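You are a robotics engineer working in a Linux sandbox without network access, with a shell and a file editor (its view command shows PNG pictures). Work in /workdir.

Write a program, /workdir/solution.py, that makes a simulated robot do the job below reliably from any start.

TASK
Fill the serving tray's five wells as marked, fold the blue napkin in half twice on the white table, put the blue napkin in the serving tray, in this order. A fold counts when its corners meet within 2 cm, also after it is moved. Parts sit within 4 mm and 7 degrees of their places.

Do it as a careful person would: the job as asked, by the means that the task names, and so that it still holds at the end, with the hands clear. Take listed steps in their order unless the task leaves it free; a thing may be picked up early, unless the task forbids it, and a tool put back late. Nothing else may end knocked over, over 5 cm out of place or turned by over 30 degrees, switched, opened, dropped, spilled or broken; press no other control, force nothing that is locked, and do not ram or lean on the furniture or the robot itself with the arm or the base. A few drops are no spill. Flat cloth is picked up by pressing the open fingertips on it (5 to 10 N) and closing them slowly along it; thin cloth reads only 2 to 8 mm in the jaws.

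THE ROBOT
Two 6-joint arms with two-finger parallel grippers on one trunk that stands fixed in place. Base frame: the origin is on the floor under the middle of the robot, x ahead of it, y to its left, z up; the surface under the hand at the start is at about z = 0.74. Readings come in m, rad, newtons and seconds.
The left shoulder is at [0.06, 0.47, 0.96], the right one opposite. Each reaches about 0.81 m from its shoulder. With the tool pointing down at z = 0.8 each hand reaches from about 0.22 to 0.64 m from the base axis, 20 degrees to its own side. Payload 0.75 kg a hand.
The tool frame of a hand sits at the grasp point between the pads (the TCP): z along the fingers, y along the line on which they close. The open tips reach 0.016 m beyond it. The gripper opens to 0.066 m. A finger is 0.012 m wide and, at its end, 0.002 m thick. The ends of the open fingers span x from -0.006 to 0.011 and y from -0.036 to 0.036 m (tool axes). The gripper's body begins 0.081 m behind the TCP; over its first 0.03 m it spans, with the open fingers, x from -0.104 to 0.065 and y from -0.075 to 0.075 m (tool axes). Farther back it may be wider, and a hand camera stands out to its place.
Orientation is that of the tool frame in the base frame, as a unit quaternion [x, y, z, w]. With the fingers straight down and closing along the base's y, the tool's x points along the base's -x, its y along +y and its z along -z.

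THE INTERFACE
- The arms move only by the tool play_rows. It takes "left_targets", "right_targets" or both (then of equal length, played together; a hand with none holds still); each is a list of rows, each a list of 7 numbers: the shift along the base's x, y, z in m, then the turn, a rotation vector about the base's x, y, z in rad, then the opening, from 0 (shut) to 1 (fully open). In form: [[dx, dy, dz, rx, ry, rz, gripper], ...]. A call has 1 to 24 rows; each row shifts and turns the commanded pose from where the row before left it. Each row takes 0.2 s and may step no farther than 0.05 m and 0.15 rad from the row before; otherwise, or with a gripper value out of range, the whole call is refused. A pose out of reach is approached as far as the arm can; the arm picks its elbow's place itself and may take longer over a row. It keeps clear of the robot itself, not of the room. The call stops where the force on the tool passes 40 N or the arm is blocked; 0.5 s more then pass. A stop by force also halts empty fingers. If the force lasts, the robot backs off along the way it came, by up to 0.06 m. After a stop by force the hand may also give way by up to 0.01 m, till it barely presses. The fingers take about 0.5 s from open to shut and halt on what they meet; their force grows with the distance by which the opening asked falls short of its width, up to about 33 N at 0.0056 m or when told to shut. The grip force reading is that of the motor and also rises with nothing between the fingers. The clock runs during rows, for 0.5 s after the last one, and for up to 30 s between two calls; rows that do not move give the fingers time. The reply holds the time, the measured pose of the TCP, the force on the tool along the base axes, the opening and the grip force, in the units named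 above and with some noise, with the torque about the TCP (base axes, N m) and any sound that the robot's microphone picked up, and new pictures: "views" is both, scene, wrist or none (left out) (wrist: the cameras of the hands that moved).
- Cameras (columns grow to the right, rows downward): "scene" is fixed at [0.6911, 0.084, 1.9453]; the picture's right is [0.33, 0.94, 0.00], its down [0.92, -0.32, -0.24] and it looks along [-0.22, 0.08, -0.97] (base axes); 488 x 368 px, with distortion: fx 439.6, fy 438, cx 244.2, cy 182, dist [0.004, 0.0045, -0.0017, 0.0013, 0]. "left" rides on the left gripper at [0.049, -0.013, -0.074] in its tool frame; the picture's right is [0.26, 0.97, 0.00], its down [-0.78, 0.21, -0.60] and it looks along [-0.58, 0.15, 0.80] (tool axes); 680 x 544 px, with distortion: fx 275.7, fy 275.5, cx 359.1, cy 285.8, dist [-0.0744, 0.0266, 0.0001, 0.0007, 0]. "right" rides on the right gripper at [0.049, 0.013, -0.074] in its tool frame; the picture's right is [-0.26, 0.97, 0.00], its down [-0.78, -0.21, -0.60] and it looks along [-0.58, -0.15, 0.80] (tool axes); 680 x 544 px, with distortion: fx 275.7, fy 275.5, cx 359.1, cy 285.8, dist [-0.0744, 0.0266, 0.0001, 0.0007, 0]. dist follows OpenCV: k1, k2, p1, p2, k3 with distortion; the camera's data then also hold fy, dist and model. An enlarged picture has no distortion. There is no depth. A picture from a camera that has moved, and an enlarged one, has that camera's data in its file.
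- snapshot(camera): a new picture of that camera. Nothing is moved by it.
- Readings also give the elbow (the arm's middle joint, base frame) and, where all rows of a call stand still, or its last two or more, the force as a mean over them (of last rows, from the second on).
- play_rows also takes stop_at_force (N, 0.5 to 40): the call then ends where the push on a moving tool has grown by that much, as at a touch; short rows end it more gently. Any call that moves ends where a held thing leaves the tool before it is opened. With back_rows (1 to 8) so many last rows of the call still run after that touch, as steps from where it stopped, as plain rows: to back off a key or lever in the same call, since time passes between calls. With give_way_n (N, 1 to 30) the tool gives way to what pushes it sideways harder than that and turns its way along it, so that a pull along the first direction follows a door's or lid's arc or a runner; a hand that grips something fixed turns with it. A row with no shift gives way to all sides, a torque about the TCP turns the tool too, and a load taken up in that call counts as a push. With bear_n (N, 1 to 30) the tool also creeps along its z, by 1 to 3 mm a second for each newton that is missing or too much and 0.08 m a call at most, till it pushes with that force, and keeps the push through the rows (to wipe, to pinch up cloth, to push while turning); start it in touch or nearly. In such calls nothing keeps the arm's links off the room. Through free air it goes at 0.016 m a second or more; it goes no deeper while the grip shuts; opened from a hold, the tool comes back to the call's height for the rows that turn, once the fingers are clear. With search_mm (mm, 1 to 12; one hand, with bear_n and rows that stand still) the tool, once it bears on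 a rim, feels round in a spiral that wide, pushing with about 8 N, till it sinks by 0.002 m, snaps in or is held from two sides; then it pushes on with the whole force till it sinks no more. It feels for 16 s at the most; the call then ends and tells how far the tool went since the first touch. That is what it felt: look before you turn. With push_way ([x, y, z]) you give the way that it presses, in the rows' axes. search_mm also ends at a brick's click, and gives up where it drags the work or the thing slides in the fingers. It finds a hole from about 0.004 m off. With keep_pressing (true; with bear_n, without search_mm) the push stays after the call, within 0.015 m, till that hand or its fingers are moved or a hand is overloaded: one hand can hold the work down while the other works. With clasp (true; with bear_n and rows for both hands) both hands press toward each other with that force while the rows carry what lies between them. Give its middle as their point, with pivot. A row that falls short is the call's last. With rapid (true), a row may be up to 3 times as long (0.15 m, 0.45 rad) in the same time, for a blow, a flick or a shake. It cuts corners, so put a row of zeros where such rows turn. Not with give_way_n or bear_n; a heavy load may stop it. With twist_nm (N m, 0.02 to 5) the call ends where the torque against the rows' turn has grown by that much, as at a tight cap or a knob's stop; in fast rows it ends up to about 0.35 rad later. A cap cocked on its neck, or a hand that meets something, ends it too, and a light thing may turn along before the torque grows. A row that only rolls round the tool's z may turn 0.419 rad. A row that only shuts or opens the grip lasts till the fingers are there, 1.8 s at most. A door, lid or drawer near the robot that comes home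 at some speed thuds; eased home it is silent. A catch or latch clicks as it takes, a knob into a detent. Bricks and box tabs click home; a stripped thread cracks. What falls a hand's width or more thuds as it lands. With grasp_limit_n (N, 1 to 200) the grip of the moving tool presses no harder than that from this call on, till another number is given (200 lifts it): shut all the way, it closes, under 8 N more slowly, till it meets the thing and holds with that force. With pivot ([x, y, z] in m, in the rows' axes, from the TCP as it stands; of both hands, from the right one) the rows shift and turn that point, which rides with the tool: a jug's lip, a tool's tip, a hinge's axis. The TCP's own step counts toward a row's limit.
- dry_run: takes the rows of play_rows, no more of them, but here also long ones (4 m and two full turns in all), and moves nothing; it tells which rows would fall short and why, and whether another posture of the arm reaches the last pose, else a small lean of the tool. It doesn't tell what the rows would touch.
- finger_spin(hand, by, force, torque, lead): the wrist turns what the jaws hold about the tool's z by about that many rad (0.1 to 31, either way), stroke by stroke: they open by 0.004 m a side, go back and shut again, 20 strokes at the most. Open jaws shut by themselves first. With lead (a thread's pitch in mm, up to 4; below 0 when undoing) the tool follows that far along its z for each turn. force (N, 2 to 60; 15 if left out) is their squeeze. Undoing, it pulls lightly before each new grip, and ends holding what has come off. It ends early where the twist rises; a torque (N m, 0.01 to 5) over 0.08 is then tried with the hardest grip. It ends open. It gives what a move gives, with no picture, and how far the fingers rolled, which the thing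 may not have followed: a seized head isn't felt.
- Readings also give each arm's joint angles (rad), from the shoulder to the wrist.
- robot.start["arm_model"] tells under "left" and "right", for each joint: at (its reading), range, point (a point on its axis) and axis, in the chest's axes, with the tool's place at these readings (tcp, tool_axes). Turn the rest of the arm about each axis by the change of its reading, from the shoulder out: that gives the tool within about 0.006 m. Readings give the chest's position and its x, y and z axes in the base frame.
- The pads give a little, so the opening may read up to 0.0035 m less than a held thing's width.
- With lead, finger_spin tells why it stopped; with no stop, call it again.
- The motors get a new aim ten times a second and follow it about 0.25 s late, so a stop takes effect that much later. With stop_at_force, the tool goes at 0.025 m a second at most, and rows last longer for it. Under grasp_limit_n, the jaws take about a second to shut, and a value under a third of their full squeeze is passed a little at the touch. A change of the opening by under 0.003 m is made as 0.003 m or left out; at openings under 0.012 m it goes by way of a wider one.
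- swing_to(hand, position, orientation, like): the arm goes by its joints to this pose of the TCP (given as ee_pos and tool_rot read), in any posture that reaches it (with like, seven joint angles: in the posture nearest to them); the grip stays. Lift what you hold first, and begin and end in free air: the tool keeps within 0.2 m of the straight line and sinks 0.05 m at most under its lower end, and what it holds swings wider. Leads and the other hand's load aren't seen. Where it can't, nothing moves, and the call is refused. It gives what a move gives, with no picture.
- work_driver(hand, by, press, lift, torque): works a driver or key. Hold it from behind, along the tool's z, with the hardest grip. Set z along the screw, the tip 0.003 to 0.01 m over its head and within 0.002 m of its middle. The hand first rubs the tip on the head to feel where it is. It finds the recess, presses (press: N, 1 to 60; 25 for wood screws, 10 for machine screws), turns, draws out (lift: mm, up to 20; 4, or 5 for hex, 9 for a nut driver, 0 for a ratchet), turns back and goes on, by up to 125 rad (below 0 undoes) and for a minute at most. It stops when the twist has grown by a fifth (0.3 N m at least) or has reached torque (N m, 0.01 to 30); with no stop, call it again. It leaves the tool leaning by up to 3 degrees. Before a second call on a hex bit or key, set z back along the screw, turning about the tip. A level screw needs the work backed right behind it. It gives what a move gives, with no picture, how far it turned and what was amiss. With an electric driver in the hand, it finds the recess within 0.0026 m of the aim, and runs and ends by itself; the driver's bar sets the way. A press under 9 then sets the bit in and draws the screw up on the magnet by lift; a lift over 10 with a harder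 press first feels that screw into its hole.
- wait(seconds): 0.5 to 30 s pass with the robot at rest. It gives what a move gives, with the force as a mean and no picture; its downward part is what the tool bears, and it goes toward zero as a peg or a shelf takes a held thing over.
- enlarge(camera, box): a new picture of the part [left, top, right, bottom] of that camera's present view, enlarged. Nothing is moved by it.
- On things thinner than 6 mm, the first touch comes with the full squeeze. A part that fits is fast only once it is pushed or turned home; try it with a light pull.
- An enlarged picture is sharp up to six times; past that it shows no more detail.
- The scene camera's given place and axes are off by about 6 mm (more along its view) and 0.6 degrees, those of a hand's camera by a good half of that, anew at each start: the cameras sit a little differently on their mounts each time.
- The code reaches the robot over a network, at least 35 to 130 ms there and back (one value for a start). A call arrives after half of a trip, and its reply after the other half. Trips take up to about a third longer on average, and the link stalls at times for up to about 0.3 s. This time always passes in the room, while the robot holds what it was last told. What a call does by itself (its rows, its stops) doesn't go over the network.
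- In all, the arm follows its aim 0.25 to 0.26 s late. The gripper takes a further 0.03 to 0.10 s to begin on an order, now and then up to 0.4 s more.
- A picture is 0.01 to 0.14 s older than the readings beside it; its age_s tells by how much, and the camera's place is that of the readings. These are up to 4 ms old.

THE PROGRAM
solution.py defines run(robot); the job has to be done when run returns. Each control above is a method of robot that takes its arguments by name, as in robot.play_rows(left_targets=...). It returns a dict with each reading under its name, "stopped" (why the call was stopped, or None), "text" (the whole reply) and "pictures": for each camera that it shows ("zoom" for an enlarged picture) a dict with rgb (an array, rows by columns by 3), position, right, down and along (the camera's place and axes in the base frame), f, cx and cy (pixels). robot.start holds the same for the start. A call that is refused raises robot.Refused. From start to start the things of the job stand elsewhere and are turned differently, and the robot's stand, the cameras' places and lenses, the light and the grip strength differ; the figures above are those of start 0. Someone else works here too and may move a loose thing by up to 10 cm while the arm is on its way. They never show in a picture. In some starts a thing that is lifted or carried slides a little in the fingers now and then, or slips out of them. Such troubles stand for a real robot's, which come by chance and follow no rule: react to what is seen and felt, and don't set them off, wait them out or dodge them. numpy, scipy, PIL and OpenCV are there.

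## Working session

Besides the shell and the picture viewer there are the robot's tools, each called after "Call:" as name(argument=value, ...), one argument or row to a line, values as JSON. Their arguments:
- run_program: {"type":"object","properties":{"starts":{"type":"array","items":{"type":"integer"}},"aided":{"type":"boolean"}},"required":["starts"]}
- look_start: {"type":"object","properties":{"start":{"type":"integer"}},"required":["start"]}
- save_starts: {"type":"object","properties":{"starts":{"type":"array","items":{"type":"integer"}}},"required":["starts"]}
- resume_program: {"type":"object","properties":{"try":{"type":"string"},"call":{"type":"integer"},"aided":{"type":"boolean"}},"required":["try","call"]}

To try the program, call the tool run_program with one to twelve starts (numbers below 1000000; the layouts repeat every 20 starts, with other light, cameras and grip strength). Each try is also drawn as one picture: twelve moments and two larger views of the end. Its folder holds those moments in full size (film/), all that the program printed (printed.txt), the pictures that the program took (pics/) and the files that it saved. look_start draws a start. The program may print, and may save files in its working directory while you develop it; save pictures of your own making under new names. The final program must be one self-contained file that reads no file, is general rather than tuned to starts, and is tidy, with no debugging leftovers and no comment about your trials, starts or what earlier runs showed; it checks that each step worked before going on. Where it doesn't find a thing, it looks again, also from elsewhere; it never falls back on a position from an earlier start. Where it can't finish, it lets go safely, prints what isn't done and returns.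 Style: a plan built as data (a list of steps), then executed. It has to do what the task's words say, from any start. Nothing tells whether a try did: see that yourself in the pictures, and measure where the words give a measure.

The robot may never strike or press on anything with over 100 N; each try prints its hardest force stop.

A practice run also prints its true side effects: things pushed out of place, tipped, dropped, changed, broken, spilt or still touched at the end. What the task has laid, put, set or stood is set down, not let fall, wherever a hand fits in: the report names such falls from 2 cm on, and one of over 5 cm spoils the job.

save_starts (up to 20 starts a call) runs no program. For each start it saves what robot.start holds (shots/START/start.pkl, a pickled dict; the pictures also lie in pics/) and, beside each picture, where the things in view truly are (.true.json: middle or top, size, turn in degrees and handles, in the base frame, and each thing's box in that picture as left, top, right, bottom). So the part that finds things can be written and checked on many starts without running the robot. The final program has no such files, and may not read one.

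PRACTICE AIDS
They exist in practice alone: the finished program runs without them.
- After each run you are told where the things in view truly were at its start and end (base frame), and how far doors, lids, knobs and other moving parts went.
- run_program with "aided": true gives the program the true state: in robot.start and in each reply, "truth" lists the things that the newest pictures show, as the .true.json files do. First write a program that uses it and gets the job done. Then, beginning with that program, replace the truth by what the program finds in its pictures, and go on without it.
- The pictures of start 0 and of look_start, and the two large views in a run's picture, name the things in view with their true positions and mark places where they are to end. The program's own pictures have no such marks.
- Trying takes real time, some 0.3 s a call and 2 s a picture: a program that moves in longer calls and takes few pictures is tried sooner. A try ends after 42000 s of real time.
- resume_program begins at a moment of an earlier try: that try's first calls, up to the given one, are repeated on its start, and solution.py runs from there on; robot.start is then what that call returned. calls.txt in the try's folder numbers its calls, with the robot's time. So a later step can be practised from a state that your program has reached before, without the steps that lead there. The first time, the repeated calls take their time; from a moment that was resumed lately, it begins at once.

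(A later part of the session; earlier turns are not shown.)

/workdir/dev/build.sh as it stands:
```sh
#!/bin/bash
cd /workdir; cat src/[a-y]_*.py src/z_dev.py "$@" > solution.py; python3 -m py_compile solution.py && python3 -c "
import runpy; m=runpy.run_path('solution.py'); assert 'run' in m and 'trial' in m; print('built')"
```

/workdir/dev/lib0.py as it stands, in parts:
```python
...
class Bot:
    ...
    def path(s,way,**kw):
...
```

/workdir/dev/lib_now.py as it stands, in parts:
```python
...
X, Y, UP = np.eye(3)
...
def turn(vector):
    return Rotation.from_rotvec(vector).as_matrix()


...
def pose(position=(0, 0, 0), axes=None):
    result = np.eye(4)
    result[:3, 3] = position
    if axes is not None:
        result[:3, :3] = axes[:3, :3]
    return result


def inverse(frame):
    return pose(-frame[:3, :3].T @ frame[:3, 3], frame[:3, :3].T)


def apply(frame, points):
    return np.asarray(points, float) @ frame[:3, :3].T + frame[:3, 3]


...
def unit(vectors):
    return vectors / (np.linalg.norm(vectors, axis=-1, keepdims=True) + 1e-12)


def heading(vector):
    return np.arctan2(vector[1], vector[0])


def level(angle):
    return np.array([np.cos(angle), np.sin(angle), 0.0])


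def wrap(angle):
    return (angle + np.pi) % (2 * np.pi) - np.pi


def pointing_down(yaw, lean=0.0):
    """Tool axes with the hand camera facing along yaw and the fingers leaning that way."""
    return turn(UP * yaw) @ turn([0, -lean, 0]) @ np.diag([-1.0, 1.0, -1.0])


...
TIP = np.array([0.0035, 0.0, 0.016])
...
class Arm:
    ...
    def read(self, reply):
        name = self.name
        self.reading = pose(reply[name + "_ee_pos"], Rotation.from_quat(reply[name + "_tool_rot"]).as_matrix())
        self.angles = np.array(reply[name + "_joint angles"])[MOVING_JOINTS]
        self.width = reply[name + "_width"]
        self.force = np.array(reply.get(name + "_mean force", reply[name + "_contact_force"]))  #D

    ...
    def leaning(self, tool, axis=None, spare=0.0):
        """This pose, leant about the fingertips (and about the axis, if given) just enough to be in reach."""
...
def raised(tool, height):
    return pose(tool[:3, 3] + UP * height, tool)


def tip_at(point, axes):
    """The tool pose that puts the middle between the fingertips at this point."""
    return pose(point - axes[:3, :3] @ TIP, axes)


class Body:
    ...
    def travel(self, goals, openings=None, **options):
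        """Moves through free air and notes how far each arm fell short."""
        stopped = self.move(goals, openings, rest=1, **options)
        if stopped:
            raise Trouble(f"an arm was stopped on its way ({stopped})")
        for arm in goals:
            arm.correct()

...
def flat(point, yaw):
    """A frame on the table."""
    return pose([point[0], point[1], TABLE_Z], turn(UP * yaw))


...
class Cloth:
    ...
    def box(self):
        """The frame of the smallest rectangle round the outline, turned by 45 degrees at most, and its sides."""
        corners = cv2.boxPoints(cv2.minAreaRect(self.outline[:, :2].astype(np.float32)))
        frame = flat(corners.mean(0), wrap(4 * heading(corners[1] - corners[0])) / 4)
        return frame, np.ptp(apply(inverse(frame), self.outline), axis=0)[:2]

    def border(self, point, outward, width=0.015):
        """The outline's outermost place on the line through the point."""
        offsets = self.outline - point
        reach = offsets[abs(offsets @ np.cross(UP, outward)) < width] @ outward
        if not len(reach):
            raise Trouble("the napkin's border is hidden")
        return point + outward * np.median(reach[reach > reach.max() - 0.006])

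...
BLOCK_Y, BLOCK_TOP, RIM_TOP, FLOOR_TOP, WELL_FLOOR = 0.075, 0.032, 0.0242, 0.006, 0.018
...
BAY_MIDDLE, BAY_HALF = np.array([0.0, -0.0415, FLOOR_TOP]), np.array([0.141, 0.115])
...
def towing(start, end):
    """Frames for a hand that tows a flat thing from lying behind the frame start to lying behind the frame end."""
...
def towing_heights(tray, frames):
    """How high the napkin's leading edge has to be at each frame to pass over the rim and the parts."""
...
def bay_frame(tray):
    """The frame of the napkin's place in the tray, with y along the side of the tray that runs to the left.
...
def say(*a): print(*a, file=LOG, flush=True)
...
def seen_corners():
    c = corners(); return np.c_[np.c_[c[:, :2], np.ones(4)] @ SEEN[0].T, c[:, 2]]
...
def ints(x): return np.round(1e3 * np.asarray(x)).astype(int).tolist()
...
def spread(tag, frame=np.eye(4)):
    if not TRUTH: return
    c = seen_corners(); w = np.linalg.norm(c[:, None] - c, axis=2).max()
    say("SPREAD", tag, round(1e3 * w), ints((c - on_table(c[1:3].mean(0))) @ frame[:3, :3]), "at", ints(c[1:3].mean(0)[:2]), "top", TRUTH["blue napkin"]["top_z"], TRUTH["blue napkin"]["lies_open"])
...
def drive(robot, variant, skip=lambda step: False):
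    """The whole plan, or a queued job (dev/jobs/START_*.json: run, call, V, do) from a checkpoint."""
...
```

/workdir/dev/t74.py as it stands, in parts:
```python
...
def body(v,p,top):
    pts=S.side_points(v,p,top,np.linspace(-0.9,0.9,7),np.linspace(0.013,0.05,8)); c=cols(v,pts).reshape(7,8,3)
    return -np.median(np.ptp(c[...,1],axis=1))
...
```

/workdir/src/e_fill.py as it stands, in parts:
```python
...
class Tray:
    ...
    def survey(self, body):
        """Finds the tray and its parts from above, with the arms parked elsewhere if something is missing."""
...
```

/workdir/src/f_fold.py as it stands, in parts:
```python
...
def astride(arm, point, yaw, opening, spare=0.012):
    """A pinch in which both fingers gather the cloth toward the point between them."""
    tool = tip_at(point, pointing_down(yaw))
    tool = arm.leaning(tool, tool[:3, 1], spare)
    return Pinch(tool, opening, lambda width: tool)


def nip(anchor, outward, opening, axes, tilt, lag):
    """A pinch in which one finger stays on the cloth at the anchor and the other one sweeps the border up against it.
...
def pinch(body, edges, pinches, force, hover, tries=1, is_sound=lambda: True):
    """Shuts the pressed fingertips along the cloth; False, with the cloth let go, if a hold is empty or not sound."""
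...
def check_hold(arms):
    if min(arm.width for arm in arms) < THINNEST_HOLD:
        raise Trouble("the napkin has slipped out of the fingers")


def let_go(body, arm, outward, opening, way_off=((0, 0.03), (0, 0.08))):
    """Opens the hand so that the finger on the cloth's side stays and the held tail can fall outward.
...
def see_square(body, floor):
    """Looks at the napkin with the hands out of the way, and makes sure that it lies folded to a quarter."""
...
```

View /workdir/dev/t.png

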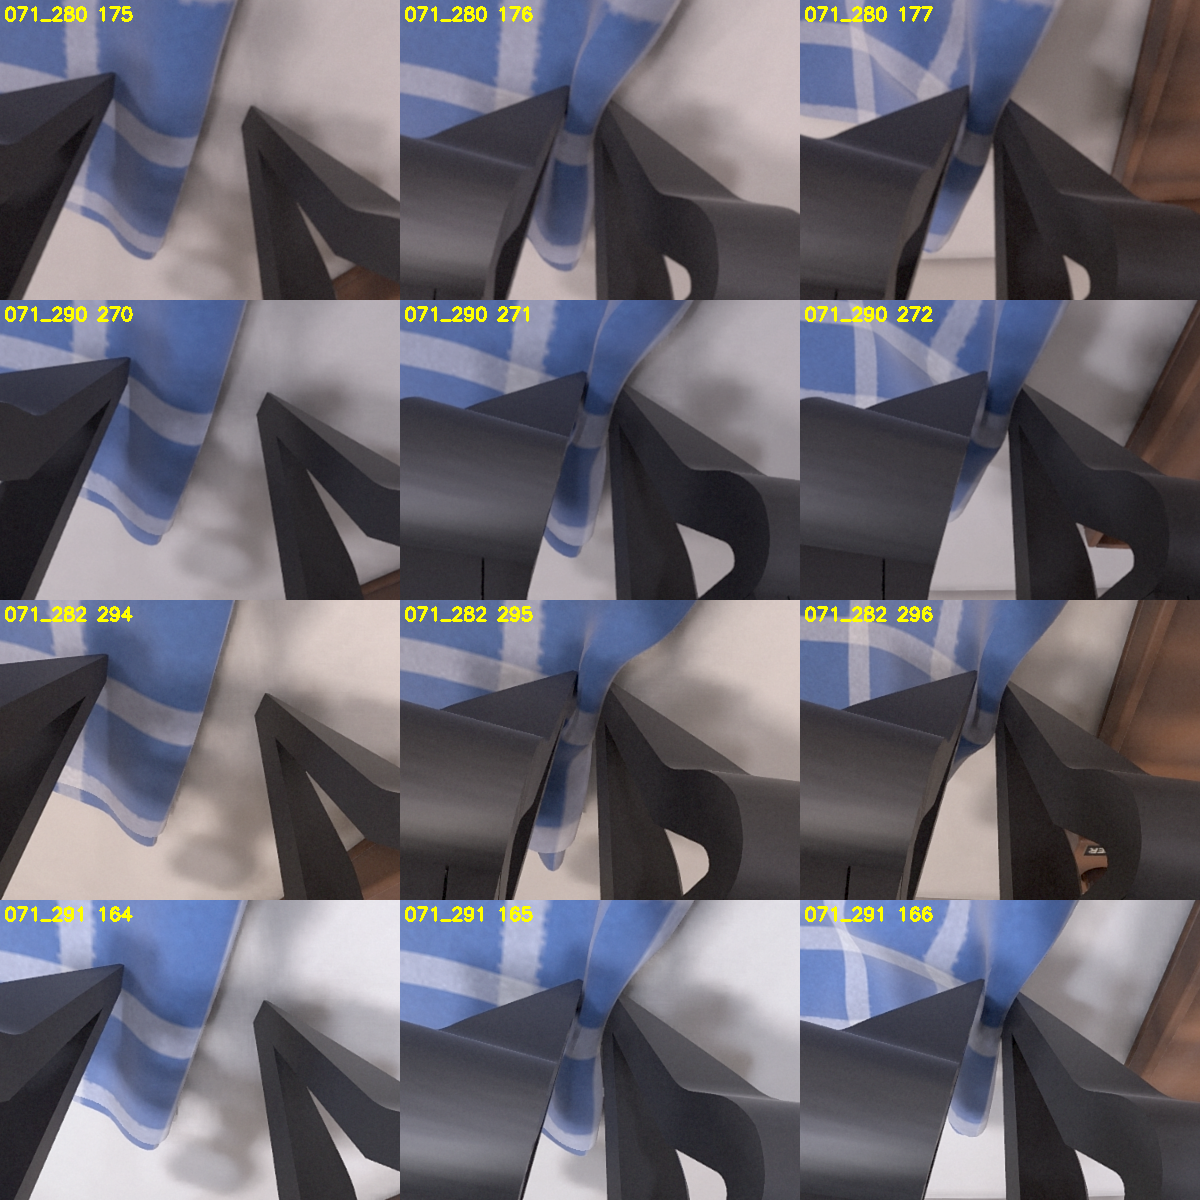

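```bash
cd /workdir && for f in dev/e16.py dev/e17.py dev/e18.py dev/e19.py dev/e20.py dev/e21.py; do echo "#### $f"; cut -c1-210 $f; done | head -130; grep -h "^JOB" runs/*/log.txt | sed 's/.*V.: //' | cut -c1-110 | sort | uniq -c | sort -rn | head -50
```

```text
#### dev/e16.py
STARTS = [1, 2, 3, 5, 7, 8, 9, 10, 11, 12, 15, 19]
def move_test(body, kind, high, tag):
    L = body.left
    c = see_napkin(body, (0.28, -0.16), (0.62, 0.22), 0.008); spread("before " + tag); frame, sides = c.box(); note("stack", ints(frame[:2, 3]), ints(sides))
    out = frame[:3, 1]; nose = border(c.outline, frame[:3, 3], out, 0.03)
    edges = c.edges[(c.edges.points - nose) @ out < -0.05]
    if kind == "wide": p = Pinch(tip_at(on_table(nose - 0.02 * out), pointing_down(heading(-out))), 0.064, 0)
    else: p = nip(nose - kind * out, out, min(0.064, kind + 0.018))
    pinch(body, edges, {L: p}, 4, 0.022)
    spot = on_table(apply(L.tool, TIP)); axes = L.tool[:3, :3]
    def at(s, h): return L.leaning(tip_at(spot + s * out + UP * h, axes), spare=0.008)
    if high < 0.15:
        body.travel({L: [at(0.005, 0.03), at(0.015, high)]}, step=0.015, views="both"); spread("up"); body.scene_view(grid([0.28, 0.62], [-0.1, 0.25], [TABLE_Z]))
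        body.travel({L: [at(0.03, high), at(0.05, 0.03), at(0.055, 0.012)]}, step=0.012, views="both")
    else:
        body.travel({L: [at(-0.01, 0.06), at(-0.08, high)]}, step=0.025, views="both"); spread("up")
        body.travel({L: [at(-0.24, high)]}, step=0.025, views="both"); body.scene_view(grid([0.28, 0.62], [-0.25, 0.1], [TABLE_Z]))
        body.travel({L: [at(-0.225, 0.165), at(-0.13, 0.09), at(-0.06, 0.03), at(-0.04, 0.012)]}, step=0.018, views="both")
    spread("down"); let_go(body, L, out, 0.045); park(body, [L]); spread("after " + tag)
def trial(robot):
    s = start_number(); body = Body(Spy(robot)); k = STARTS.index(s)
    V.update({"shift": (0.0, -0.0075)[k % 2], "opening1": (0.047, 0.062)[k % 2], "low": (0.007, 0.009)[k // 2 % 2], "from": 0.042, "depth": 0.023,
              "yaw": (31, 31, 36)[k % 3], "nip": ((0.016, 0.024, 0.045), (0.012, 0.018, 0.040), (0.018, 0.016, 0.036))[k % 3], "slack": 0.002,
              "top_y": 0.14, "top_h": 0.19, "mid_h": (0.12, 0.105)[k // 6], "aside": 0.0, "tail": 0.036, "lay_h": 0.014, "open_r": 0.04, "wipe": (0.0, 0.02)[k // 3 % 2]})
    say("VARIANT", V)
    park(body, body.arms.values())
    cloth = see_napkin(body, (0.24, -0.34), (0.72, 0.24), 0.0015); weave = Weave(cloth); map_truth(weave)
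    fold_once(body, cloth, weave, 0.045)
    strip = see_napkin(body, (0.28, -0.34), (0.6, 0.14), 0.0035); frame = strip_frame(strip, weave); spread("fold1", frame)
    note("noses", [ints(apply(inverse(frame), border(strip.outline, apply(frame, weave.at(0, y)), -frame[:3, 0], 0.015))[0]) for y in (0.12, 0.06, 0, -0.06, -0.14)])
    take_open_corner(body, weave, frame)
    fold_again(body, weave, frame)
    kind = (0.04, 0.03, "wide")[k // 2 % 3]; say("KIND", kind)
    move_test(body, kind, 0.07, "low")
    move_test(body, kind, 0.21, "high")
    see_napkin(body, (0.28, -0.16), (0.62, 0.22), 0.008)
#### dev/e17.py
STARTS = [0, 1, 3, 4, 6, 7, 9, 10, 14, 17, 18, 19]
def trial(robot):
    s = start_number(); body = Body(Spy(robot)); k = STARTS.index(s % 20); tray = Tray()
    V.update({"shift": (0.0, -0.003)[k % 2], "pin": (3, 3, 5, 3, 3, 0)[k % 6], "low": (0.005, 0.007, 0.005, 0.007, 0.005, 0.004)[k % 6], "from": 0.042, "depth": 0.023,
              "deep": (0.026, 0.031)[k // 2 % 2], "across": (0.016, 0.02)[k // 4 % 2], "tail": 0.034, "open_r": 0.044, "more": 0.005})
    say("VARIANT", V)
    for step in make_plan():
        say("STEP", step.what, CALLS[0])
        try: step.action(body, tray, *step.things)
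        except Trouble as t:
            if step.action is not fill_well: raise
            say("TROUBLE", t)
    say("DONE")
#### dev/e18.py
STARTS = [0, 1, 3, 4, 6, 7, 9, 10, 14, 17, 18, 19]
def trial(robot):
    s = start_number(); body = Body(Spy(robot)); k = STARTS.index(s % 20); tray = Tray()
    V.update({"pin": 3, "low": 0.005, "from": 0.042, "depth": 0.023, "deep": 0.027, "across": 0.018, "tail": 0.038, "open_r": 0.044,
              "iron": (0.022, 0.034)[k % 2], "iron_x": 0.10, "iron_y": (0.135, 0.135, 0.15, 0.15)[k % 4], "iron_n": (3, 3, 2)[k % 3],
              "tilt": np.radians((1.5, 3.0)[k // 2 % 2]), "lag": (0.009, 0.009, 0.0)[k // 4 % 3]})
    V["more"] = 0.005 + 0.8 * V["lag"]
    say("VARIANT", V)
    for step in make_plan():
        say("STEP", step.what, CALLS[0])
        try: step.action(body, tray, *step.things)
        except Trouble as t:
            if step.action is not fill_well: raise
            say("TROUBLE", t)
    say("DONE")
#### dev/e19.py
STARTS = [0, 1, 3, 4, 6, 7, 9, 10, 14, 17, 18, 19]
def rel(axes):
    c = corners(); return 1e3 * ((c - c[1:3].mean(0)) @ axes)[:, :2]
def trial(robot):
    s = start_number(); body = Body(Spy(robot)); k = STARTS.index(s % 20); tray = Tray(); weave = Weave()
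    V.update({"tail": 0.038, "rtilt": [lambda w: 0.0018 / w, lambda w: np.radians(6)][k % 2], "rlag": 0.004})
    get_bearings(body, tray)
    for step in (fold_once, take_open_corner, fold_again):
        say("STEP", step.__name__, CALLS[0]); step(body, tray, weave)
    L, R = body.left, body.right
    tilts = {"3": lambda w: np.radians(3), "prog": lambda w: 0.003 / w, "9": lambda w: np.radians(9)}
    kinds = [(t, p) for t in tilts for p in (0, 1)]
    for n in range(6):
        t, pinned = kinds[(k + n) % 6]
        for look in range(2):
            park(body, [L, R]); square = see_napkin(body, 0.007); frame, sides = square.box(); ahead = frame[:3, 1]
            spine = square.border(frame[:3, 3], ahead, 0.03); c0 = rel(frame[:3, :3])
            if look or spine[1] < 0.085: break
            drag(body, square.edges, {R: astride(R, spine - 0.13 * ahead, heading(ahead), 0.062)}, -0.09 * ahead, 8)
            body.scene_view(); say("DRAGBACK", (rel(frame[:3, :3]) - c0).round().astype(int).tolist(), "moved", ints(corners()[1]))
        anchor = spine - 0.04 * ahead
        if pinned:
            pin = astride(R, spine - 0.135 * ahead, heading(ahead), 0.06)
            pin = pin._replace(tool=tip_at(spine - 0.14 * ahead + 0.004 * UP, pointing_down(heading(ahead), np.radians(42))))
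            if not press(body, square.edges, {R: pin}, 5, 0.02, keep_pressing=True): say("no pin"); continue
        hold = nip(anchor, ahead, 0.058, astride(L, anchor, heading(ahead) - np.pi / 2, 0).tool, tilts[t], 0.0 if pinned else 0.005)
        ok = pinch(body, square.edges[(square.edges.points - anchor) @ ahead < -0.01], {L: hold}, 4, 0.022)
        hands(body); w0 = L.width; c1 = rel(frame[:3, :3])
        if pinned: lift_off(body, [R]); park(body, [R])
        if not ok: say("TRIAL", t, pinned, "MISSED", (c1 - c0).round().astype(int).tolist()); continue
        tip = on_table(apply(L.tool, TIP)); axes = pointing_down(heading(ahead) - np.pi / 2)
        at = lambda y, z: L.leaning(tip_at(tip + y * ahead + z * UP, axes), spare=0.008)
        body.move({L: [raised(L.tool, 0.02), at(0.01, 0.045), at(0.03, 0.07)]}, step=0.02, rest=1, views="wrist"); w1 = L.width; c2 = rel(frame[:3, :3])
        body.move({L: [at(0.045, 0.04), at(0.06, 0.012)]}, step=0.02, rest=1)
        let_go(body, L, ahead, 0.04); c3 = rel(frame[:3, :3])
        say("TRIAL", t, pinned, "w", round(1e3 * w0, 1), round(1e3 * w1, 1), "was", c0[[0, 3]].round().astype(int).tolist(), *[(c - c0)[[0, 3]].round().astype(int).tolist() for c in (c1, c2, c3)], "top", TRUTH[
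    say("DONE")
#### dev/e20.py
STARTS = [0, 1, 3, 4, 6, 7, 9, 10, 14, 17, 18, 19]
def trial(robot):
    s = start_number(); body = Body(Spy(robot)); k = STARTS.index(s % 20); tray = Tray()
    V.update({"tail": 0.038, "rtail": 0.025, "rtilt": np.radians(2), "rlag": (0.0, 0.004)[k // 3 % 2], "behind": (0.0, 0.012, -0.010)[k % 3],
              "tilt": np.radians(9), "lag": 0.005, "more": 0.012})
    say("VARIANT", V)
    for step in make_plan():
        if step.action is fill_well: continue
        say("STEP", step.what, CALLS[0])
        if step.action is lay_in_tray and "runs" in os.getcwd(): break
        step.action(body, tray, *step.things)
    else: return
    L, R = body.left, body.right
    def rel(axes):
        c = corners(); return 1e3 * ((c - c[1:3].mean(0)) @ axes)[:, :2]
    for n in range(2):
        for look in range(2):
            park(body, [L, R]); square = see_napkin(body, 0.007); frame, sides = square.box(); ahead = frame[:3, 1]
            spine = square.border(frame[:3, 3], ahead, 0.03); c0 = rel(frame[:3, :3])
            if look or spine[1] < 0.085: break
            drag(body, square.edges, {R: astride(R, spine - 0.13 * ahead, heading(ahead), 0.062)}, -0.09 * ahead, 8)
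        anchor = spine - 0.04 * ahead
        hold = nip(anchor, ahead, 0.058, astride(L, anchor, heading(ahead) - np.pi / 2, 0).tool, V["tilt"], V["lag"])
        ok = pinch(body, square.edges[(square.edges.points - anchor) @ ahead < -0.01], {L: hold}, 4, 0.022)
      2 {'across': 0.025}, 'do': 'nip_trial'}
      1 {'kind': 'X', 'path': [[[0.145, 0.148, -0.011, -0.008], [0.06, 0.062, -0.002, -0.001]], [[0.033, 0.038, -0.005
      1 {'kind': 'W', 'path': [[[0.145, 0.148, -0.011, -0.002], [0.06, 0.062, 0.0, 0.01]], [[0.033, 0.038, -0.002, 0.0
      1 {'kind': 'U', 'path': [[[0.145, 0.15, -0.011, 0.0], [0.056, 0.066, 0.0, 0.009]], [[0.03, 0.042, -0.001, 0.008]
      1 {'kind': 'T', 'path': [[[0.145, 0.156, -0.011, -0.008], [0.09, 0.122, -0.005, -0.005], [0.042, 0.076, 0.0, -0.
      1 {'kind': 'S', 'path': [[[0.145, 0.156, -0.011, -0.008], [0.052, 0.07, -0.004, -0.003]], [[0.027, 0.046, -0.008
      1 {'kind': 'H', 'path': [[[0.145, 0.156, -0.011, -0.008], [0.052, 0.07, 0.0, 0.003]], [[0.027, 0.046, -0.002, 0.
      1 {'kind': 'B+stages', 'path': [[[0.145, 0.156, -0.011, -0.008], [0.052, 0.07, 0.0, -0.003]], [[0.027, 0.046, -0
```

```bash
cd /workdir && cat > dev/e31.py <<'E'
def carry_trial(body, tray, weave):
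    arm = body.left; g = V.get
    tray.survey(body)
    square = see_square(body, 0.0); spread("before carry")
    frame, sides = square.box(); c0 = (seen_corners() - seen_corners()[1:3].mean(0)) @ frame[:3, :3]
    depth = g("d", 32) / 1e3
    if g("corner"):
        ahead = unit(frame[:3, 1] - frame[:3, 0]); anchor = square.border(frame[:3, 3], ahead, 0.02) - depth * ahead
    else:
        ahead = frame[:3, 1]; anchor = square.border(frame[:3, 3] + g("x", 0) / 1e3 * frame[:3, 0], ahead, 0.03 if not g("x") else 0.015) - depth * ahead
    hold = nip(anchor, ahead, min(0.065, depth + g("o", 18) / 1e3), astride(arm, anchor, heading(ahead) - np.pi / 2, 0).tool, g("t", 157) / 1e3, g("lag", 5) / 1e3)
    if g("astride"): hold = astride(arm, anchor + depth * ahead - g("astride") / 1e3 * ahead, heading(ahead) - np.pi / 2, g("o", 50) / 1e3, 0)
    if not pinch(body, square.edges[(square.edges.points - anchor) @ ahead < -0.01], {arm: hold}, g("f", 4), 0.022): return say("RESULT MISSED")
    w = [arm.width]; pull = unit(anchor - frame[:3, 3]); askew = wrap(heading(pull) - heading(frame[:3, 1]))
    start = flat(apply(arm.tool, TIP), heading(pull) - np.pi / 2); end = bay_frame(tray)
    if g("corner") and (g("turn") or end[0, 3] > 0.5): askew -= np.pi / 2
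    frames = towing(start, end @ pose(axes=turn(UP * askew)) @ pose(Y * (np.linalg.norm(anchor - frame[:3, 3]) + 0.012)))
    heights = towing_heights(tray, frames); heights = heights + g("h", 0) / 1e3 * (heights > 0.06)
    leans = np.radians(g("lean", 0)) * np.minimum(1, np.minimum(np.arange(1, len(frames) + 1) / 4, np.arange(len(frames))[::-1] / 4 + g("keep", 0)))
    tools = [arm.leaning(tip_at(apply(each, UP * height), each @ pose(axes=turn(-X * lean) @ pointing_down(wrap(heading(ahead) - heading(pull))))), spare=0.008) for each, height, lean in zip(frames, heights, leans)]
    tools = [raised(arm.tool, 0.02)] + tools
    for way in np.array_split(np.arange(len(tools)), 4):
        body.travel({arm: [tools[index] for index in way]}, step=0.02, views="wrist"); spread("towing"); w.append(arm.width)
        check_hold([arm])
    let_go(body, arm, level(heading(frames[-1][:3, 1]) + heading(ahead) - heading(pull)), 0.04)
    square = see_square(body, FLOOR_TOP); c = seen_corners(); off = c[1:3].mean(0) - square.box()[0][:3, 3]
    axes = turn(UP * (heading(square.box()[0][:3, 0]) + np.pi / 2 * round(wrap(heading(off) + np.pi / 4 - heading(square.box()[0][:3, 0])) / (np.pi / 2))))
    c1 = (c - c[1:3].mean(0)) @ axes; local = apply(inverse(tray.frame), square.outline) - BAY_MIDDLE
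    say("RESULT", V.get("kind"), "w", np.round(1e3 * np.array(w)[[0, -1]], 1), "was", ints(c0[[0, 3], :2].ravel()), "now", ints(c1[[0, 3], :2].ravel()), "moved", ints((c1 - c0)[[0, 3], :2].ravel()), "=", round(1e3 * np.linalg.norm(c[:, None] - c, axis=2).max()), "margin", round(1e3 * (BAY_HALF - abs(local[:, :2])).min()))
def trial(robot): drive(robot, lambda s: {})
E
cat > dev/cq.py <<'E'
"""queue carry jobs: cq.py RUN_START,... variant ..."""
import sys, json, time, re
for a in sys.argv[1].split(','):
    run,s=a.split('_'); call=int(re.findall(r'STEP lay the napkin in the tray (\d+)',open(f'/workdir/runs/{run}_start{s}/log.txt').read())[-1]); print(f'{run}_start{s}',call,'x',len(sys.argv[2:]))
    for name in sys.argv[2:]:
        V={'kind':name}
        for o in name.split('+'): k,_,x=o.partition('='); V[k]=float(x) if x else 1
        json.dump({'run':run,'call':call,'V':V,'do':'carry_trial'},open(f'/workdir/dev/jobs/{s}_{time.time():.4f}.json','w')); time.sleep(0.002)
E
cat > dev/cr.py <<'E'
import sys,glob,re,os
for d in sorted(glob.glob('/workdir/runs/*')):
    n=os.path.basename(d)
    if n[:3].isdigit() and int(n[:3])>=int(sys.argv[1]) and os.path.exists(d+'/log.txt'):
        t=open(d+'/log.txt').read()
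        if 'JOB' in t: print(n[:12].replace('_start',' '),*([x.replace(',','') for x in re.findall(r'RESULT (.*)',t)] or re.findall(r"'kind': '(\S+)'",t)[:1]+re.findall(r'TROUBLE.*|CRASH[\s\S]*',t)))
E
rm -f dev/jobs/*; dev/build.sh dev/e31.py; python3 dev/cq.py 071_282,071_291 corner x=55
```

```text
built
071_start282 237 x 2
071_start291 129 x 2
```

Call:
resume_program(
  try="071_start282",
  call=237,
  aided=true,
)

```text
start 282: the program ran to its end; ended at 447 s after 19 calls; force stops 1, the hardest at 40 N; side effects: none; picture: runs/072_start282/film.png
truly, at the start (base frame, m): serving tray middle [0.565, 0.343, 0.756], turned -88.0 degrees; juice glass middle [0.557, 0.258, 0.786], turned -88.0 degrees; green dip pot middle [0.461, 0.3, 0.769], turned -88.0 degrees; yellow butter pot middle [0.458, 0.4, 0.767], turned -88.0 degrees; white salt shaker middle [0.552, 0.438, 0.773], turned -88.0 degrees; black pepper shaker middle [0.554, 0.353, 0.773], turned -88.0 degrees; blue napkin middle [0.442, -0.074, 0.74], its own corners [[0.27, 0.125, 0.741], [0.247, -0.237, 0.741], [0.606, -0.266, 0.741], [0.628, 0.096, 0.741]], 100% lying open; white table top [0.52, 0.13, 0.74], turned -90.0 degrees; serving tray top [0.523, 0.342, 0.746], turned -88.0 degrees
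truly, at the end (base frame, m): serving tray middle [0.565, 0.343, 0.756], turned -88.0 degrees; juice glass middle [0.69, 0.458, 0.798], turned -62.0 degrees; green dip pot middle [0.692, 0.39, 0.781], turned -69.0 degrees; yellow butter pot middle [0.693, 0.327, 0.779], turned 46.0 degrees; white salt shaker middle [0.694, 0.275, 0.785], turned -101.0 degrees; black pepper shaker middle [0.696, 0.227, 0.785], turned -107.0 degrees; blue napkin middle [0.517, 0.363, 0.749], its own corners [[0.416, 0.288, 0.748], [0.423, 0.291, 0.747], [0.422, 0.293, 0.747], [0.412, 0.297, 0.748]], 26% lying open; white table top [0.52, 0.13, 0.74], turned -90.0 degrees; serving tray top [0.524, 0.342, 0.746], turned -88.0 degrees; yellow screw cap middle [0.28, -0.493, 0.757], turned 0.0 degrees; blue screw cap middle [0.28, -0.558, 0.757], turned 0.0 degrees; red screw cap middle [0.28, -0.428, 0.757], turned 0.0 degrees; white dripper middle [0.355, -0.501, 0.76], turned 0.0 degrees; white dripper middle [0.355, -0.453, 0.76], turned 0.0 degrees; white dripper middle [0.355, -0.549, 0.76], turned 0.0 degrees; green screw cap middle [0.28, -0.623, 0.757], turned 0.0 degrees
```

Call:
resume_program(
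  try="071_start291",
  call=129,
  aided=true,
)

```text
start 291: the program ran to its end; ended at 278 s after 19 calls; force stops 0; side effects: none; picture: runs/073_start291/film.png
truly, at the start (base frame, m): serving tray middle [0.527, 0.384, 0.756], turned 85.0 degrees; juice glass middle [0.544, 0.468, 0.786], turned 85.0 degrees; green dip pot middle [0.635, 0.415, 0.769], turned 85.0 degrees; yellow butter pot middle [0.627, 0.316, 0.767], turned 85.0 degrees; white salt shaker middle [0.529, 0.289, 0.773], turned 85.0 degrees; black pepper shaker middle [0.536, 0.373, 0.773], turned 85.0 degrees; blue napkin middle [0.467, -0.003, 0.74], its own corners [[0.259, 0.158, 0.741], [0.308, -0.202, 0.741], [0.665, -0.159, 0.741], [0.616, 0.201, 0.741]], 100% lying open; white table top [0.52, 0.18, 0.74], turned -90.0 degrees; serving tray top [0.569, 0.381, 0.746], turned 85.0 degrees
truly, at the end (base frame, m): serving tray middle [0.527, 0.384, 0.756], turned 85.0 degrees; juice glass middle [0.389, 0.283, 0.798], turned 49.0 degrees; green dip pot middle [0.395, 0.352, 0.781], turned 61.0 degrees; yellow butter pot middle [0.402, 0.415, 0.779], turned 100.0 degrees; white salt shaker middle [0.408, 0.468, 0.785], turned 108.0 degrees; black pepper shaker middle [0.411, 0.514, 0.785], turned 110.0 degrees; blue napkin middle [0.591, 0.378, 0.749], its own corners [[0.511, 0.276, 0.747], [0.516, 0.286, 0.747], [0.518, 0.29, 0.748], [0.506, 0.29, 0.747]], 26% lying open; white table top [0.52, 0.18, 0.74], turned -90.0 degrees; serving tray top [0.569, 0.381, 0.746], turned 85.0 degrees; blue screw cap middle [0.28, -0.508, 0.757], turned 0.0 degrees; yellow screw cap middle [0.28, -0.443, 0.757], turned 0.0 degrees; green screw cap middle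 [0.28, -0.573, 0.757], turned 0.0 degrees; white dripper middle [0.355, -0.499, 0.76], turned 0.0 degrees; red screw cap middle [0.28, -0.378, 0.757], turned 0.0 degrees; white dripper middle [0.355, -0.451, 0.76], turned 0.0 degrees; white dripper middle [0.355, -0.547, 0.76], turned 0.0 degrees
```

Call:
resume_program(
  try="071_start282",
  call=237,
  aided=true,
)

```text
start 282: the program ran to its end; ended at 448 s after 19 calls; force stops 0; side effects: none; picture: runs/074_start282/film.png
truly, at the start (base frame, m): serving tray middle [0.565, 0.343, 0.756], turned -88.0 degrees; juice glass middle [0.557, 0.258, 0.786], turned -88.0 degrees; green dip pot middle [0.461, 0.3, 0.769], turned -88.0 degrees; yellow butter pot middle [0.458, 0.4, 0.767], turned -88.0 degrees; white salt shaker middle [0.552, 0.438, 0.773], turned -88.0 degrees; black pepper shaker middle [0.554, 0.353, 0.773], turned -88.0 degrees; blue napkin middle [0.442, -0.074, 0.74], its own corners [[0.27, 0.125, 0.741], [0.247, -0.237, 0.741], [0.606, -0.266, 0.741], [0.628, 0.096, 0.741]], 100% lying open; white table top [0.52, 0.13, 0.74], turned -90.0 degrees; serving tray top [0.523, 0.342, 0.746], turned -88.0 degrees
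truly, at the end (base frame, m): serving tray middle [0.565, 0.343, 0.756], turned -88.0 degrees; juice glass middle [0.69, 0.458, 0.798], turned -62.0 degrees; green dip pot middle [0.692, 0.39, 0.781], turned -69.0 degrees; yellow butter pot middle [0.693, 0.327, 0.779], turned 46.0 degrees; white salt shaker middle [0.694, 0.275, 0.785], turned -101.0 degrees; black pepper shaker middle [0.696, 0.227, 0.785], turned -107.0 degrees; blue napkin middle [0.509, 0.344, 0.75], its own corners [[0.6, 0.254, 0.747], [0.568, 0.247, 0.747], [0.571, 0.242, 0.748], [0.571, 0.237, 0.748]], 27% lying open; white table top [0.52, 0.13, 0.74], turned -90.0 degrees; serving tray top [0.524, 0.342, 0.746], turned -88.0 degrees; yellow screw cap middle [0.28, -0.493, 0.757], turned 0.0 degrees; blue screw cap middle [0.28, -0.558, 0.757], turned 0.0 degrees; red screw cap middle [0.28, -0.428, 0.757], turned 0.0 degrees; white dripper middle [0.355, -0.501, 0.76], turned 0.0 degrees; white dripper middle [0.355, -0.453, 0.76], turned 0.0 degrees; white dripper middle [0.355, -0.549, 0.76], turned 0.0 degrees; green screw cap middle [0.28, -0.623, 0.757], turned 0.0 degrees
```

Call:
resume_program(
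  try="071_start291",
  call=129,
  aided=true,
)

```text
start 291: the program ran to its end; ended at 279 s after 19 calls; force stops 0; side effects: none; picture: runs/075_start291/film.png
truly, at the start (base frame, m): serving tray middle [0.527, 0.384, 0.756], turned 85.0 degrees; juice glass middle [0.544, 0.468, 0.786], turned 85.0 degrees; green dip pot middle [0.635, 0.415, 0.769], turned 85.0 degrees; yellow butter pot middle [0.627, 0.316, 0.767], turned 85.0 degrees; white salt shaker middle [0.529, 0.289, 0.773], turned 85.0 degrees; black pepper shaker middle [0.536, 0.373, 0.773], turned 85.0 degrees; blue napkin middle [0.467, -0.003, 0.74], its own corners [[0.259, 0.158, 0.741], [0.308, -0.202, 0.741], [0.665, -0.159, 0.741], [0.616, 0.201, 0.741]], 100% lying open; white table top [0.52, 0.18, 0.74], turned -90.0 degrees; serving tray top [0.569, 0.381, 0.746], turned 85.0 degrees
truly, at the end (base frame, m): serving tray middle [0.527, 0.384, 0.756], turned 85.0 degrees; juice glass middle [0.389, 0.283, 0.798], turned 49.0 degrees; green dip pot middle [0.395, 0.352, 0.781], turned 61.0 degrees; yellow butter pot middle [0.402, 0.415, 0.779], turned 100.0 degrees; white salt shaker middle [0.408, 0.468, 0.785], turned 108.0 degrees; black pepper shaker middle [0.411, 0.514, 0.785], turned 110.0 degrees; blue napkin middle [0.559, 0.367, 0.753], its own corners [[0.639, 0.277, 0.747], [0.609, 0.282, 0.747], [0.612, 0.279, 0.747], [0.621, 0.277, 0.748]], 21% lying open; white table top [0.52, 0.18, 0.74], turned -90.0 degrees; serving tray top [0.569, 0.381, 0.746], turned 85.0 degrees; blue screw cap middle [0.28, -0.508, 0.757], turned 0.0 degrees; yellow screw cap middle [0.28, -0.443, 0.757], turned 0.0 degrees; green screw cap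 middle [0.28, -0.573, 0.757], turned 0.0 degrees; white dripper middle [0.355, -0.499, 0.76], turned 0.0 degrees; red screw cap middle [0.28, -0.378, 0.757], turned 0.0 degrees; white dripper middle [0.355, -0.451, 0.76], turned 0.0 degrees; white dripper middle [0.355, -0.547, 0.76], turned 0.0 degrees
```

```bash
cd /workdir; python3 dev/cr.py 72; ls -ld --time-style=full-iso runs/07[2-9]* | cut -c30-
```

```text
072 282 corner w [8.7 8.4] was [5 -8 -4 -11] now [5 -6 -3 -11] moved [0 2 1 -1] = 13 margin 3
073 291 corner w [5.1 3. ] was [12 -9 -3 -11] now [11 -7 -3 -11] moved [-1 1 0 0] = 16 margin -3
074 282 x=55 w [9.9 9.6] was [5 -8 -4 -11] now [29 14 3 -7] moved [24 21 6 4] = 34 margin -2
075 291 x=55 w [7.8 5.1] was [12 -9 -3 -11] now [29 1 11 -2] moved [17 9 14 9] = 31 margin -1
 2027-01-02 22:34:54.812233923 +0000 runs/072_start282
 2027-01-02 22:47:53.476266765 +0000 runs/073_start291
 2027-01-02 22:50:36.404273637 +0000 runs/074_start282
 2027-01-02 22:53:30.192280968 +0000 runs/075_start291
```

```bash
cd /workdir; sed -n 851,882p solution.py; cat dev/layouts.txt | head -24 | cut -c1-170; python3 - <<'E'
import cv2,glob,numpy as np
rows=[]
for d in ('072_start282','073_start291'):
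    fs=sorted(glob.glob(f'runs/{d}/film/*')); print([f.split('/')[-1] for f in fs])
E
```

```text
    middle, half = (outline.min(0) + outline.max(0)) / 2, np.maximum(np.ptp(outline, axis=0) / 2 + 0.04, 0.2)
    view = body.scene_view(grid(*np.transpose([middle - half, middle + half]), [TABLE_Z]))
    return Cloth(view, TABLE_Z + height, (middle - half - 0.05, middle + half + 0.05))


# ---------------------------------------------------------------- seeing the tray and its parts

# The tray's frame lies on the table under its middle, with x along the row of wells and y toward that row.
TRAY_HALF = np.array([0.1495, 0.165])
BLOCK_Y, BLOCK_TOP, RIM_TOP, FLOOR_TOP, WELL_FLOOR = 0.075, 0.032, 0.0242, 0.006, 0.018
WELL_Y, LABEL_Y, LABEL_HALF = 0.1283, 0.087, np.array([0.02235, 0.00776])
BAY_MIDDLE, BAY_HALF = np.array([0.0, -0.0415, FLOOR_TOP]), np.array([0.141, 0.115])
TRAY_BOXES = np.array([[[-0.15, 0.073, 0], [0.15, 0.165, BLOCK_TOP]], [[-0.15, -0.165, 0], [0.15, -0.156, RIM_TOP]],
                       [[-0.15, -0.165, 0], [-0.141, 0.075, RIM_TOP]], [[0.141, -0.165, 0], [0.15, 0.075, RIM_TOP]],
                       [[-0.15, -0.165, 0], [0.15, 0.165, FLOOR_TOP]]])
WELL_LOOK, SIDE_LOOK = (0.45, 0.5, 0.5, 0.0), (0.5, 0.75, 0.9, 0.5)
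CORNER_SIGNS = np.array([[-1, -1], [1, -1], [1, 1], [-1, 1]])

# A part's top is a bright ring as wide as its wall, or a cap with holes; hue is log(red / green) and log(blue / green)
# there. It is held depth below its top. Its well lies behind the label with its name, which has the given look.
Part = namedtuple("Part", "name radius foot height wall holes hue contrast depth well_x well_radius label")
GLASS = Part("juice glass", radius=0.028, foot=0.0245, height=0.080, wall=0.0024, holes=0, hue=(0.05, 0.0),
             contrast=0.1, depth=0.009, well_x=-0.11246, well_radius=0.02733, label=(-0.46, -0.77, -0.91, 0.4))
DIP = Part("dip pot", radius=0.025, foot=0.0215, height=0.046, wall=0.003, holes=0, hue=(-0.4, -0.3),
           contrast=0.3, depth=0.003, well_x=-0.04316, well_radius=0.02436, label=(0.09, -0.54, -0.36, 0.25))
BUTTER = Part("butter pot", radius=0.0215, foot=0.018, height=0.042, wall=0.003, holes=0, hue=(0.15, -0.9),
              contrast=0.3, depth=0.003, well_x=0.02012, well_radius=0.02084, label=(-0.64, -0.76, -0.15, 0.35))
SALT = Part("salt shaker", radius=0.013, foot=0.013, height=0.0535, wall=0.0, holes=6, hue=(0.03, 0.0),
            contrast=0.4, depth=0.011, well_x=0.07341, well_radius=0.01531, label=(-0.69, -0.91, -1.03, 0.45))
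PEPPER = Part("pepper shaker", radius=0.013, foot=0.013, height=0.0535, wall=0.0, holes=3, hue=(0.03, 0.0),
              contrast=0.4, depth=0.011, well_x=0.12135, well_radius=0.01518, label=(0.6, 0.43, 0.3, 0.0))
PARTS = (BUTTER, DIP, SALT, PEPPER, GLASS)
== 0 [0.342, 0.2883, 0.9901] [0.3507, 0.0002, 0.9515] [0.6911 0.084  1.9453] [-0.0001, -0.0001, 0.9601]
   serving tray [0.568, 0.34, 0.756] [0.3, 0.33, 0.032] 86.0
   juice glass [0.585, 0.424, 0.786] [0.056, 0.055, 0.08] 86.0
   green dip pot [0.676, 0.372, 0.769] [0.05, 0.049, 0.046] 86.0
   yellow butter pot [0.668, 0.272, 0.767] [0.043, 0.042, 0.042] 86.0
   white salt shaker [0.571, 0.245, 0.773] [0.027, 0.027, 0.055] 86.0
   black pepper shaker [0.578, 0.329, 0.773] [0.027, 0.027, 0.055] 86.0
   blue napkin [[0.261, 0.169], [0.259, -0.194], [0.62, -0.203], [0.622, 0.161]]
   white table [0.52, 0.13, 0.74] [0.9, 0.61] -90.0
   serving tray [0.61, 0.337, 0.746] [0.282, 0.23] 86.0
== 1 [0.3359, 0.3741, 1.0646] [0.3499, 0.0191, 0.9498] [ 0.3015 -0.1402  1.9244] [0.0001, 0.0001, 0.9601]
   serving tray [0.503, 0.396, 0.756] [0.3, 0.33, 0.032] -98.0
   juice glass [0.481, 0.313, 0.786] [0.056, 0.055, 0.08] -98.0
   green dip pot [0.393, 0.371, 0.769] [0.05, 0.049, 0.046] -98.0
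   yellow butter pot [0.407, 0.47, 0.767] [0.043, 0.042, 0.042] -98.0
   white salt shaker [0.506, 0.492, 0.773] [0.027, 0.027, 0.055] -98.0
   black pepper shaker [0.494, 0.407, 0.773] [0.027, 0.027, 0.055] -98.0
   blue napkin [[0.329, 0.131], [0.28, -0.227], [0.633, -0.286], [0.685, 0.074]]
   white table [0.52, 0.13, 0.74] [0.9, 0.61] -90.0
   serving tray [0.462, 0.402, 0.746] [0.282, 0.23] -98.0
== 2 [0.3782, 0.4308, 1.0434] [0.286, 0.0175, 0.9517] [0.5134 0.2635 1.963 ] [0.0001, 0.0001, 0.9598]
   serving tray [0.565, 0.343, 0.756] [0.3, 0.33, 0.032] -88.0
   juice glass [0.557, 0.258, 0.786] [0.056, 0.055, 0.08] -88.0
   green dip pot [0.461, 0.3, 0.769] [0.05, 0.049, 0.046] -88.0
['00_0s.png', '01_32s.png', '02_59s.png', '03_85s.png', '04_108s.png', '05_141s.png', '06_176s.png', '07_219s.png', '08_273s.png', '09_338s.png', '10_415s.png', '11_447s.png']
['00_0s.png', '01_28s.png', '02_50s.png', '03_67s.png', '04_88s.png', '05_109s.png', '06_144s.png', '07_173s.png', '08_206s.png', '09_244s.png', '10_263s.png', '11_278s.png']
```

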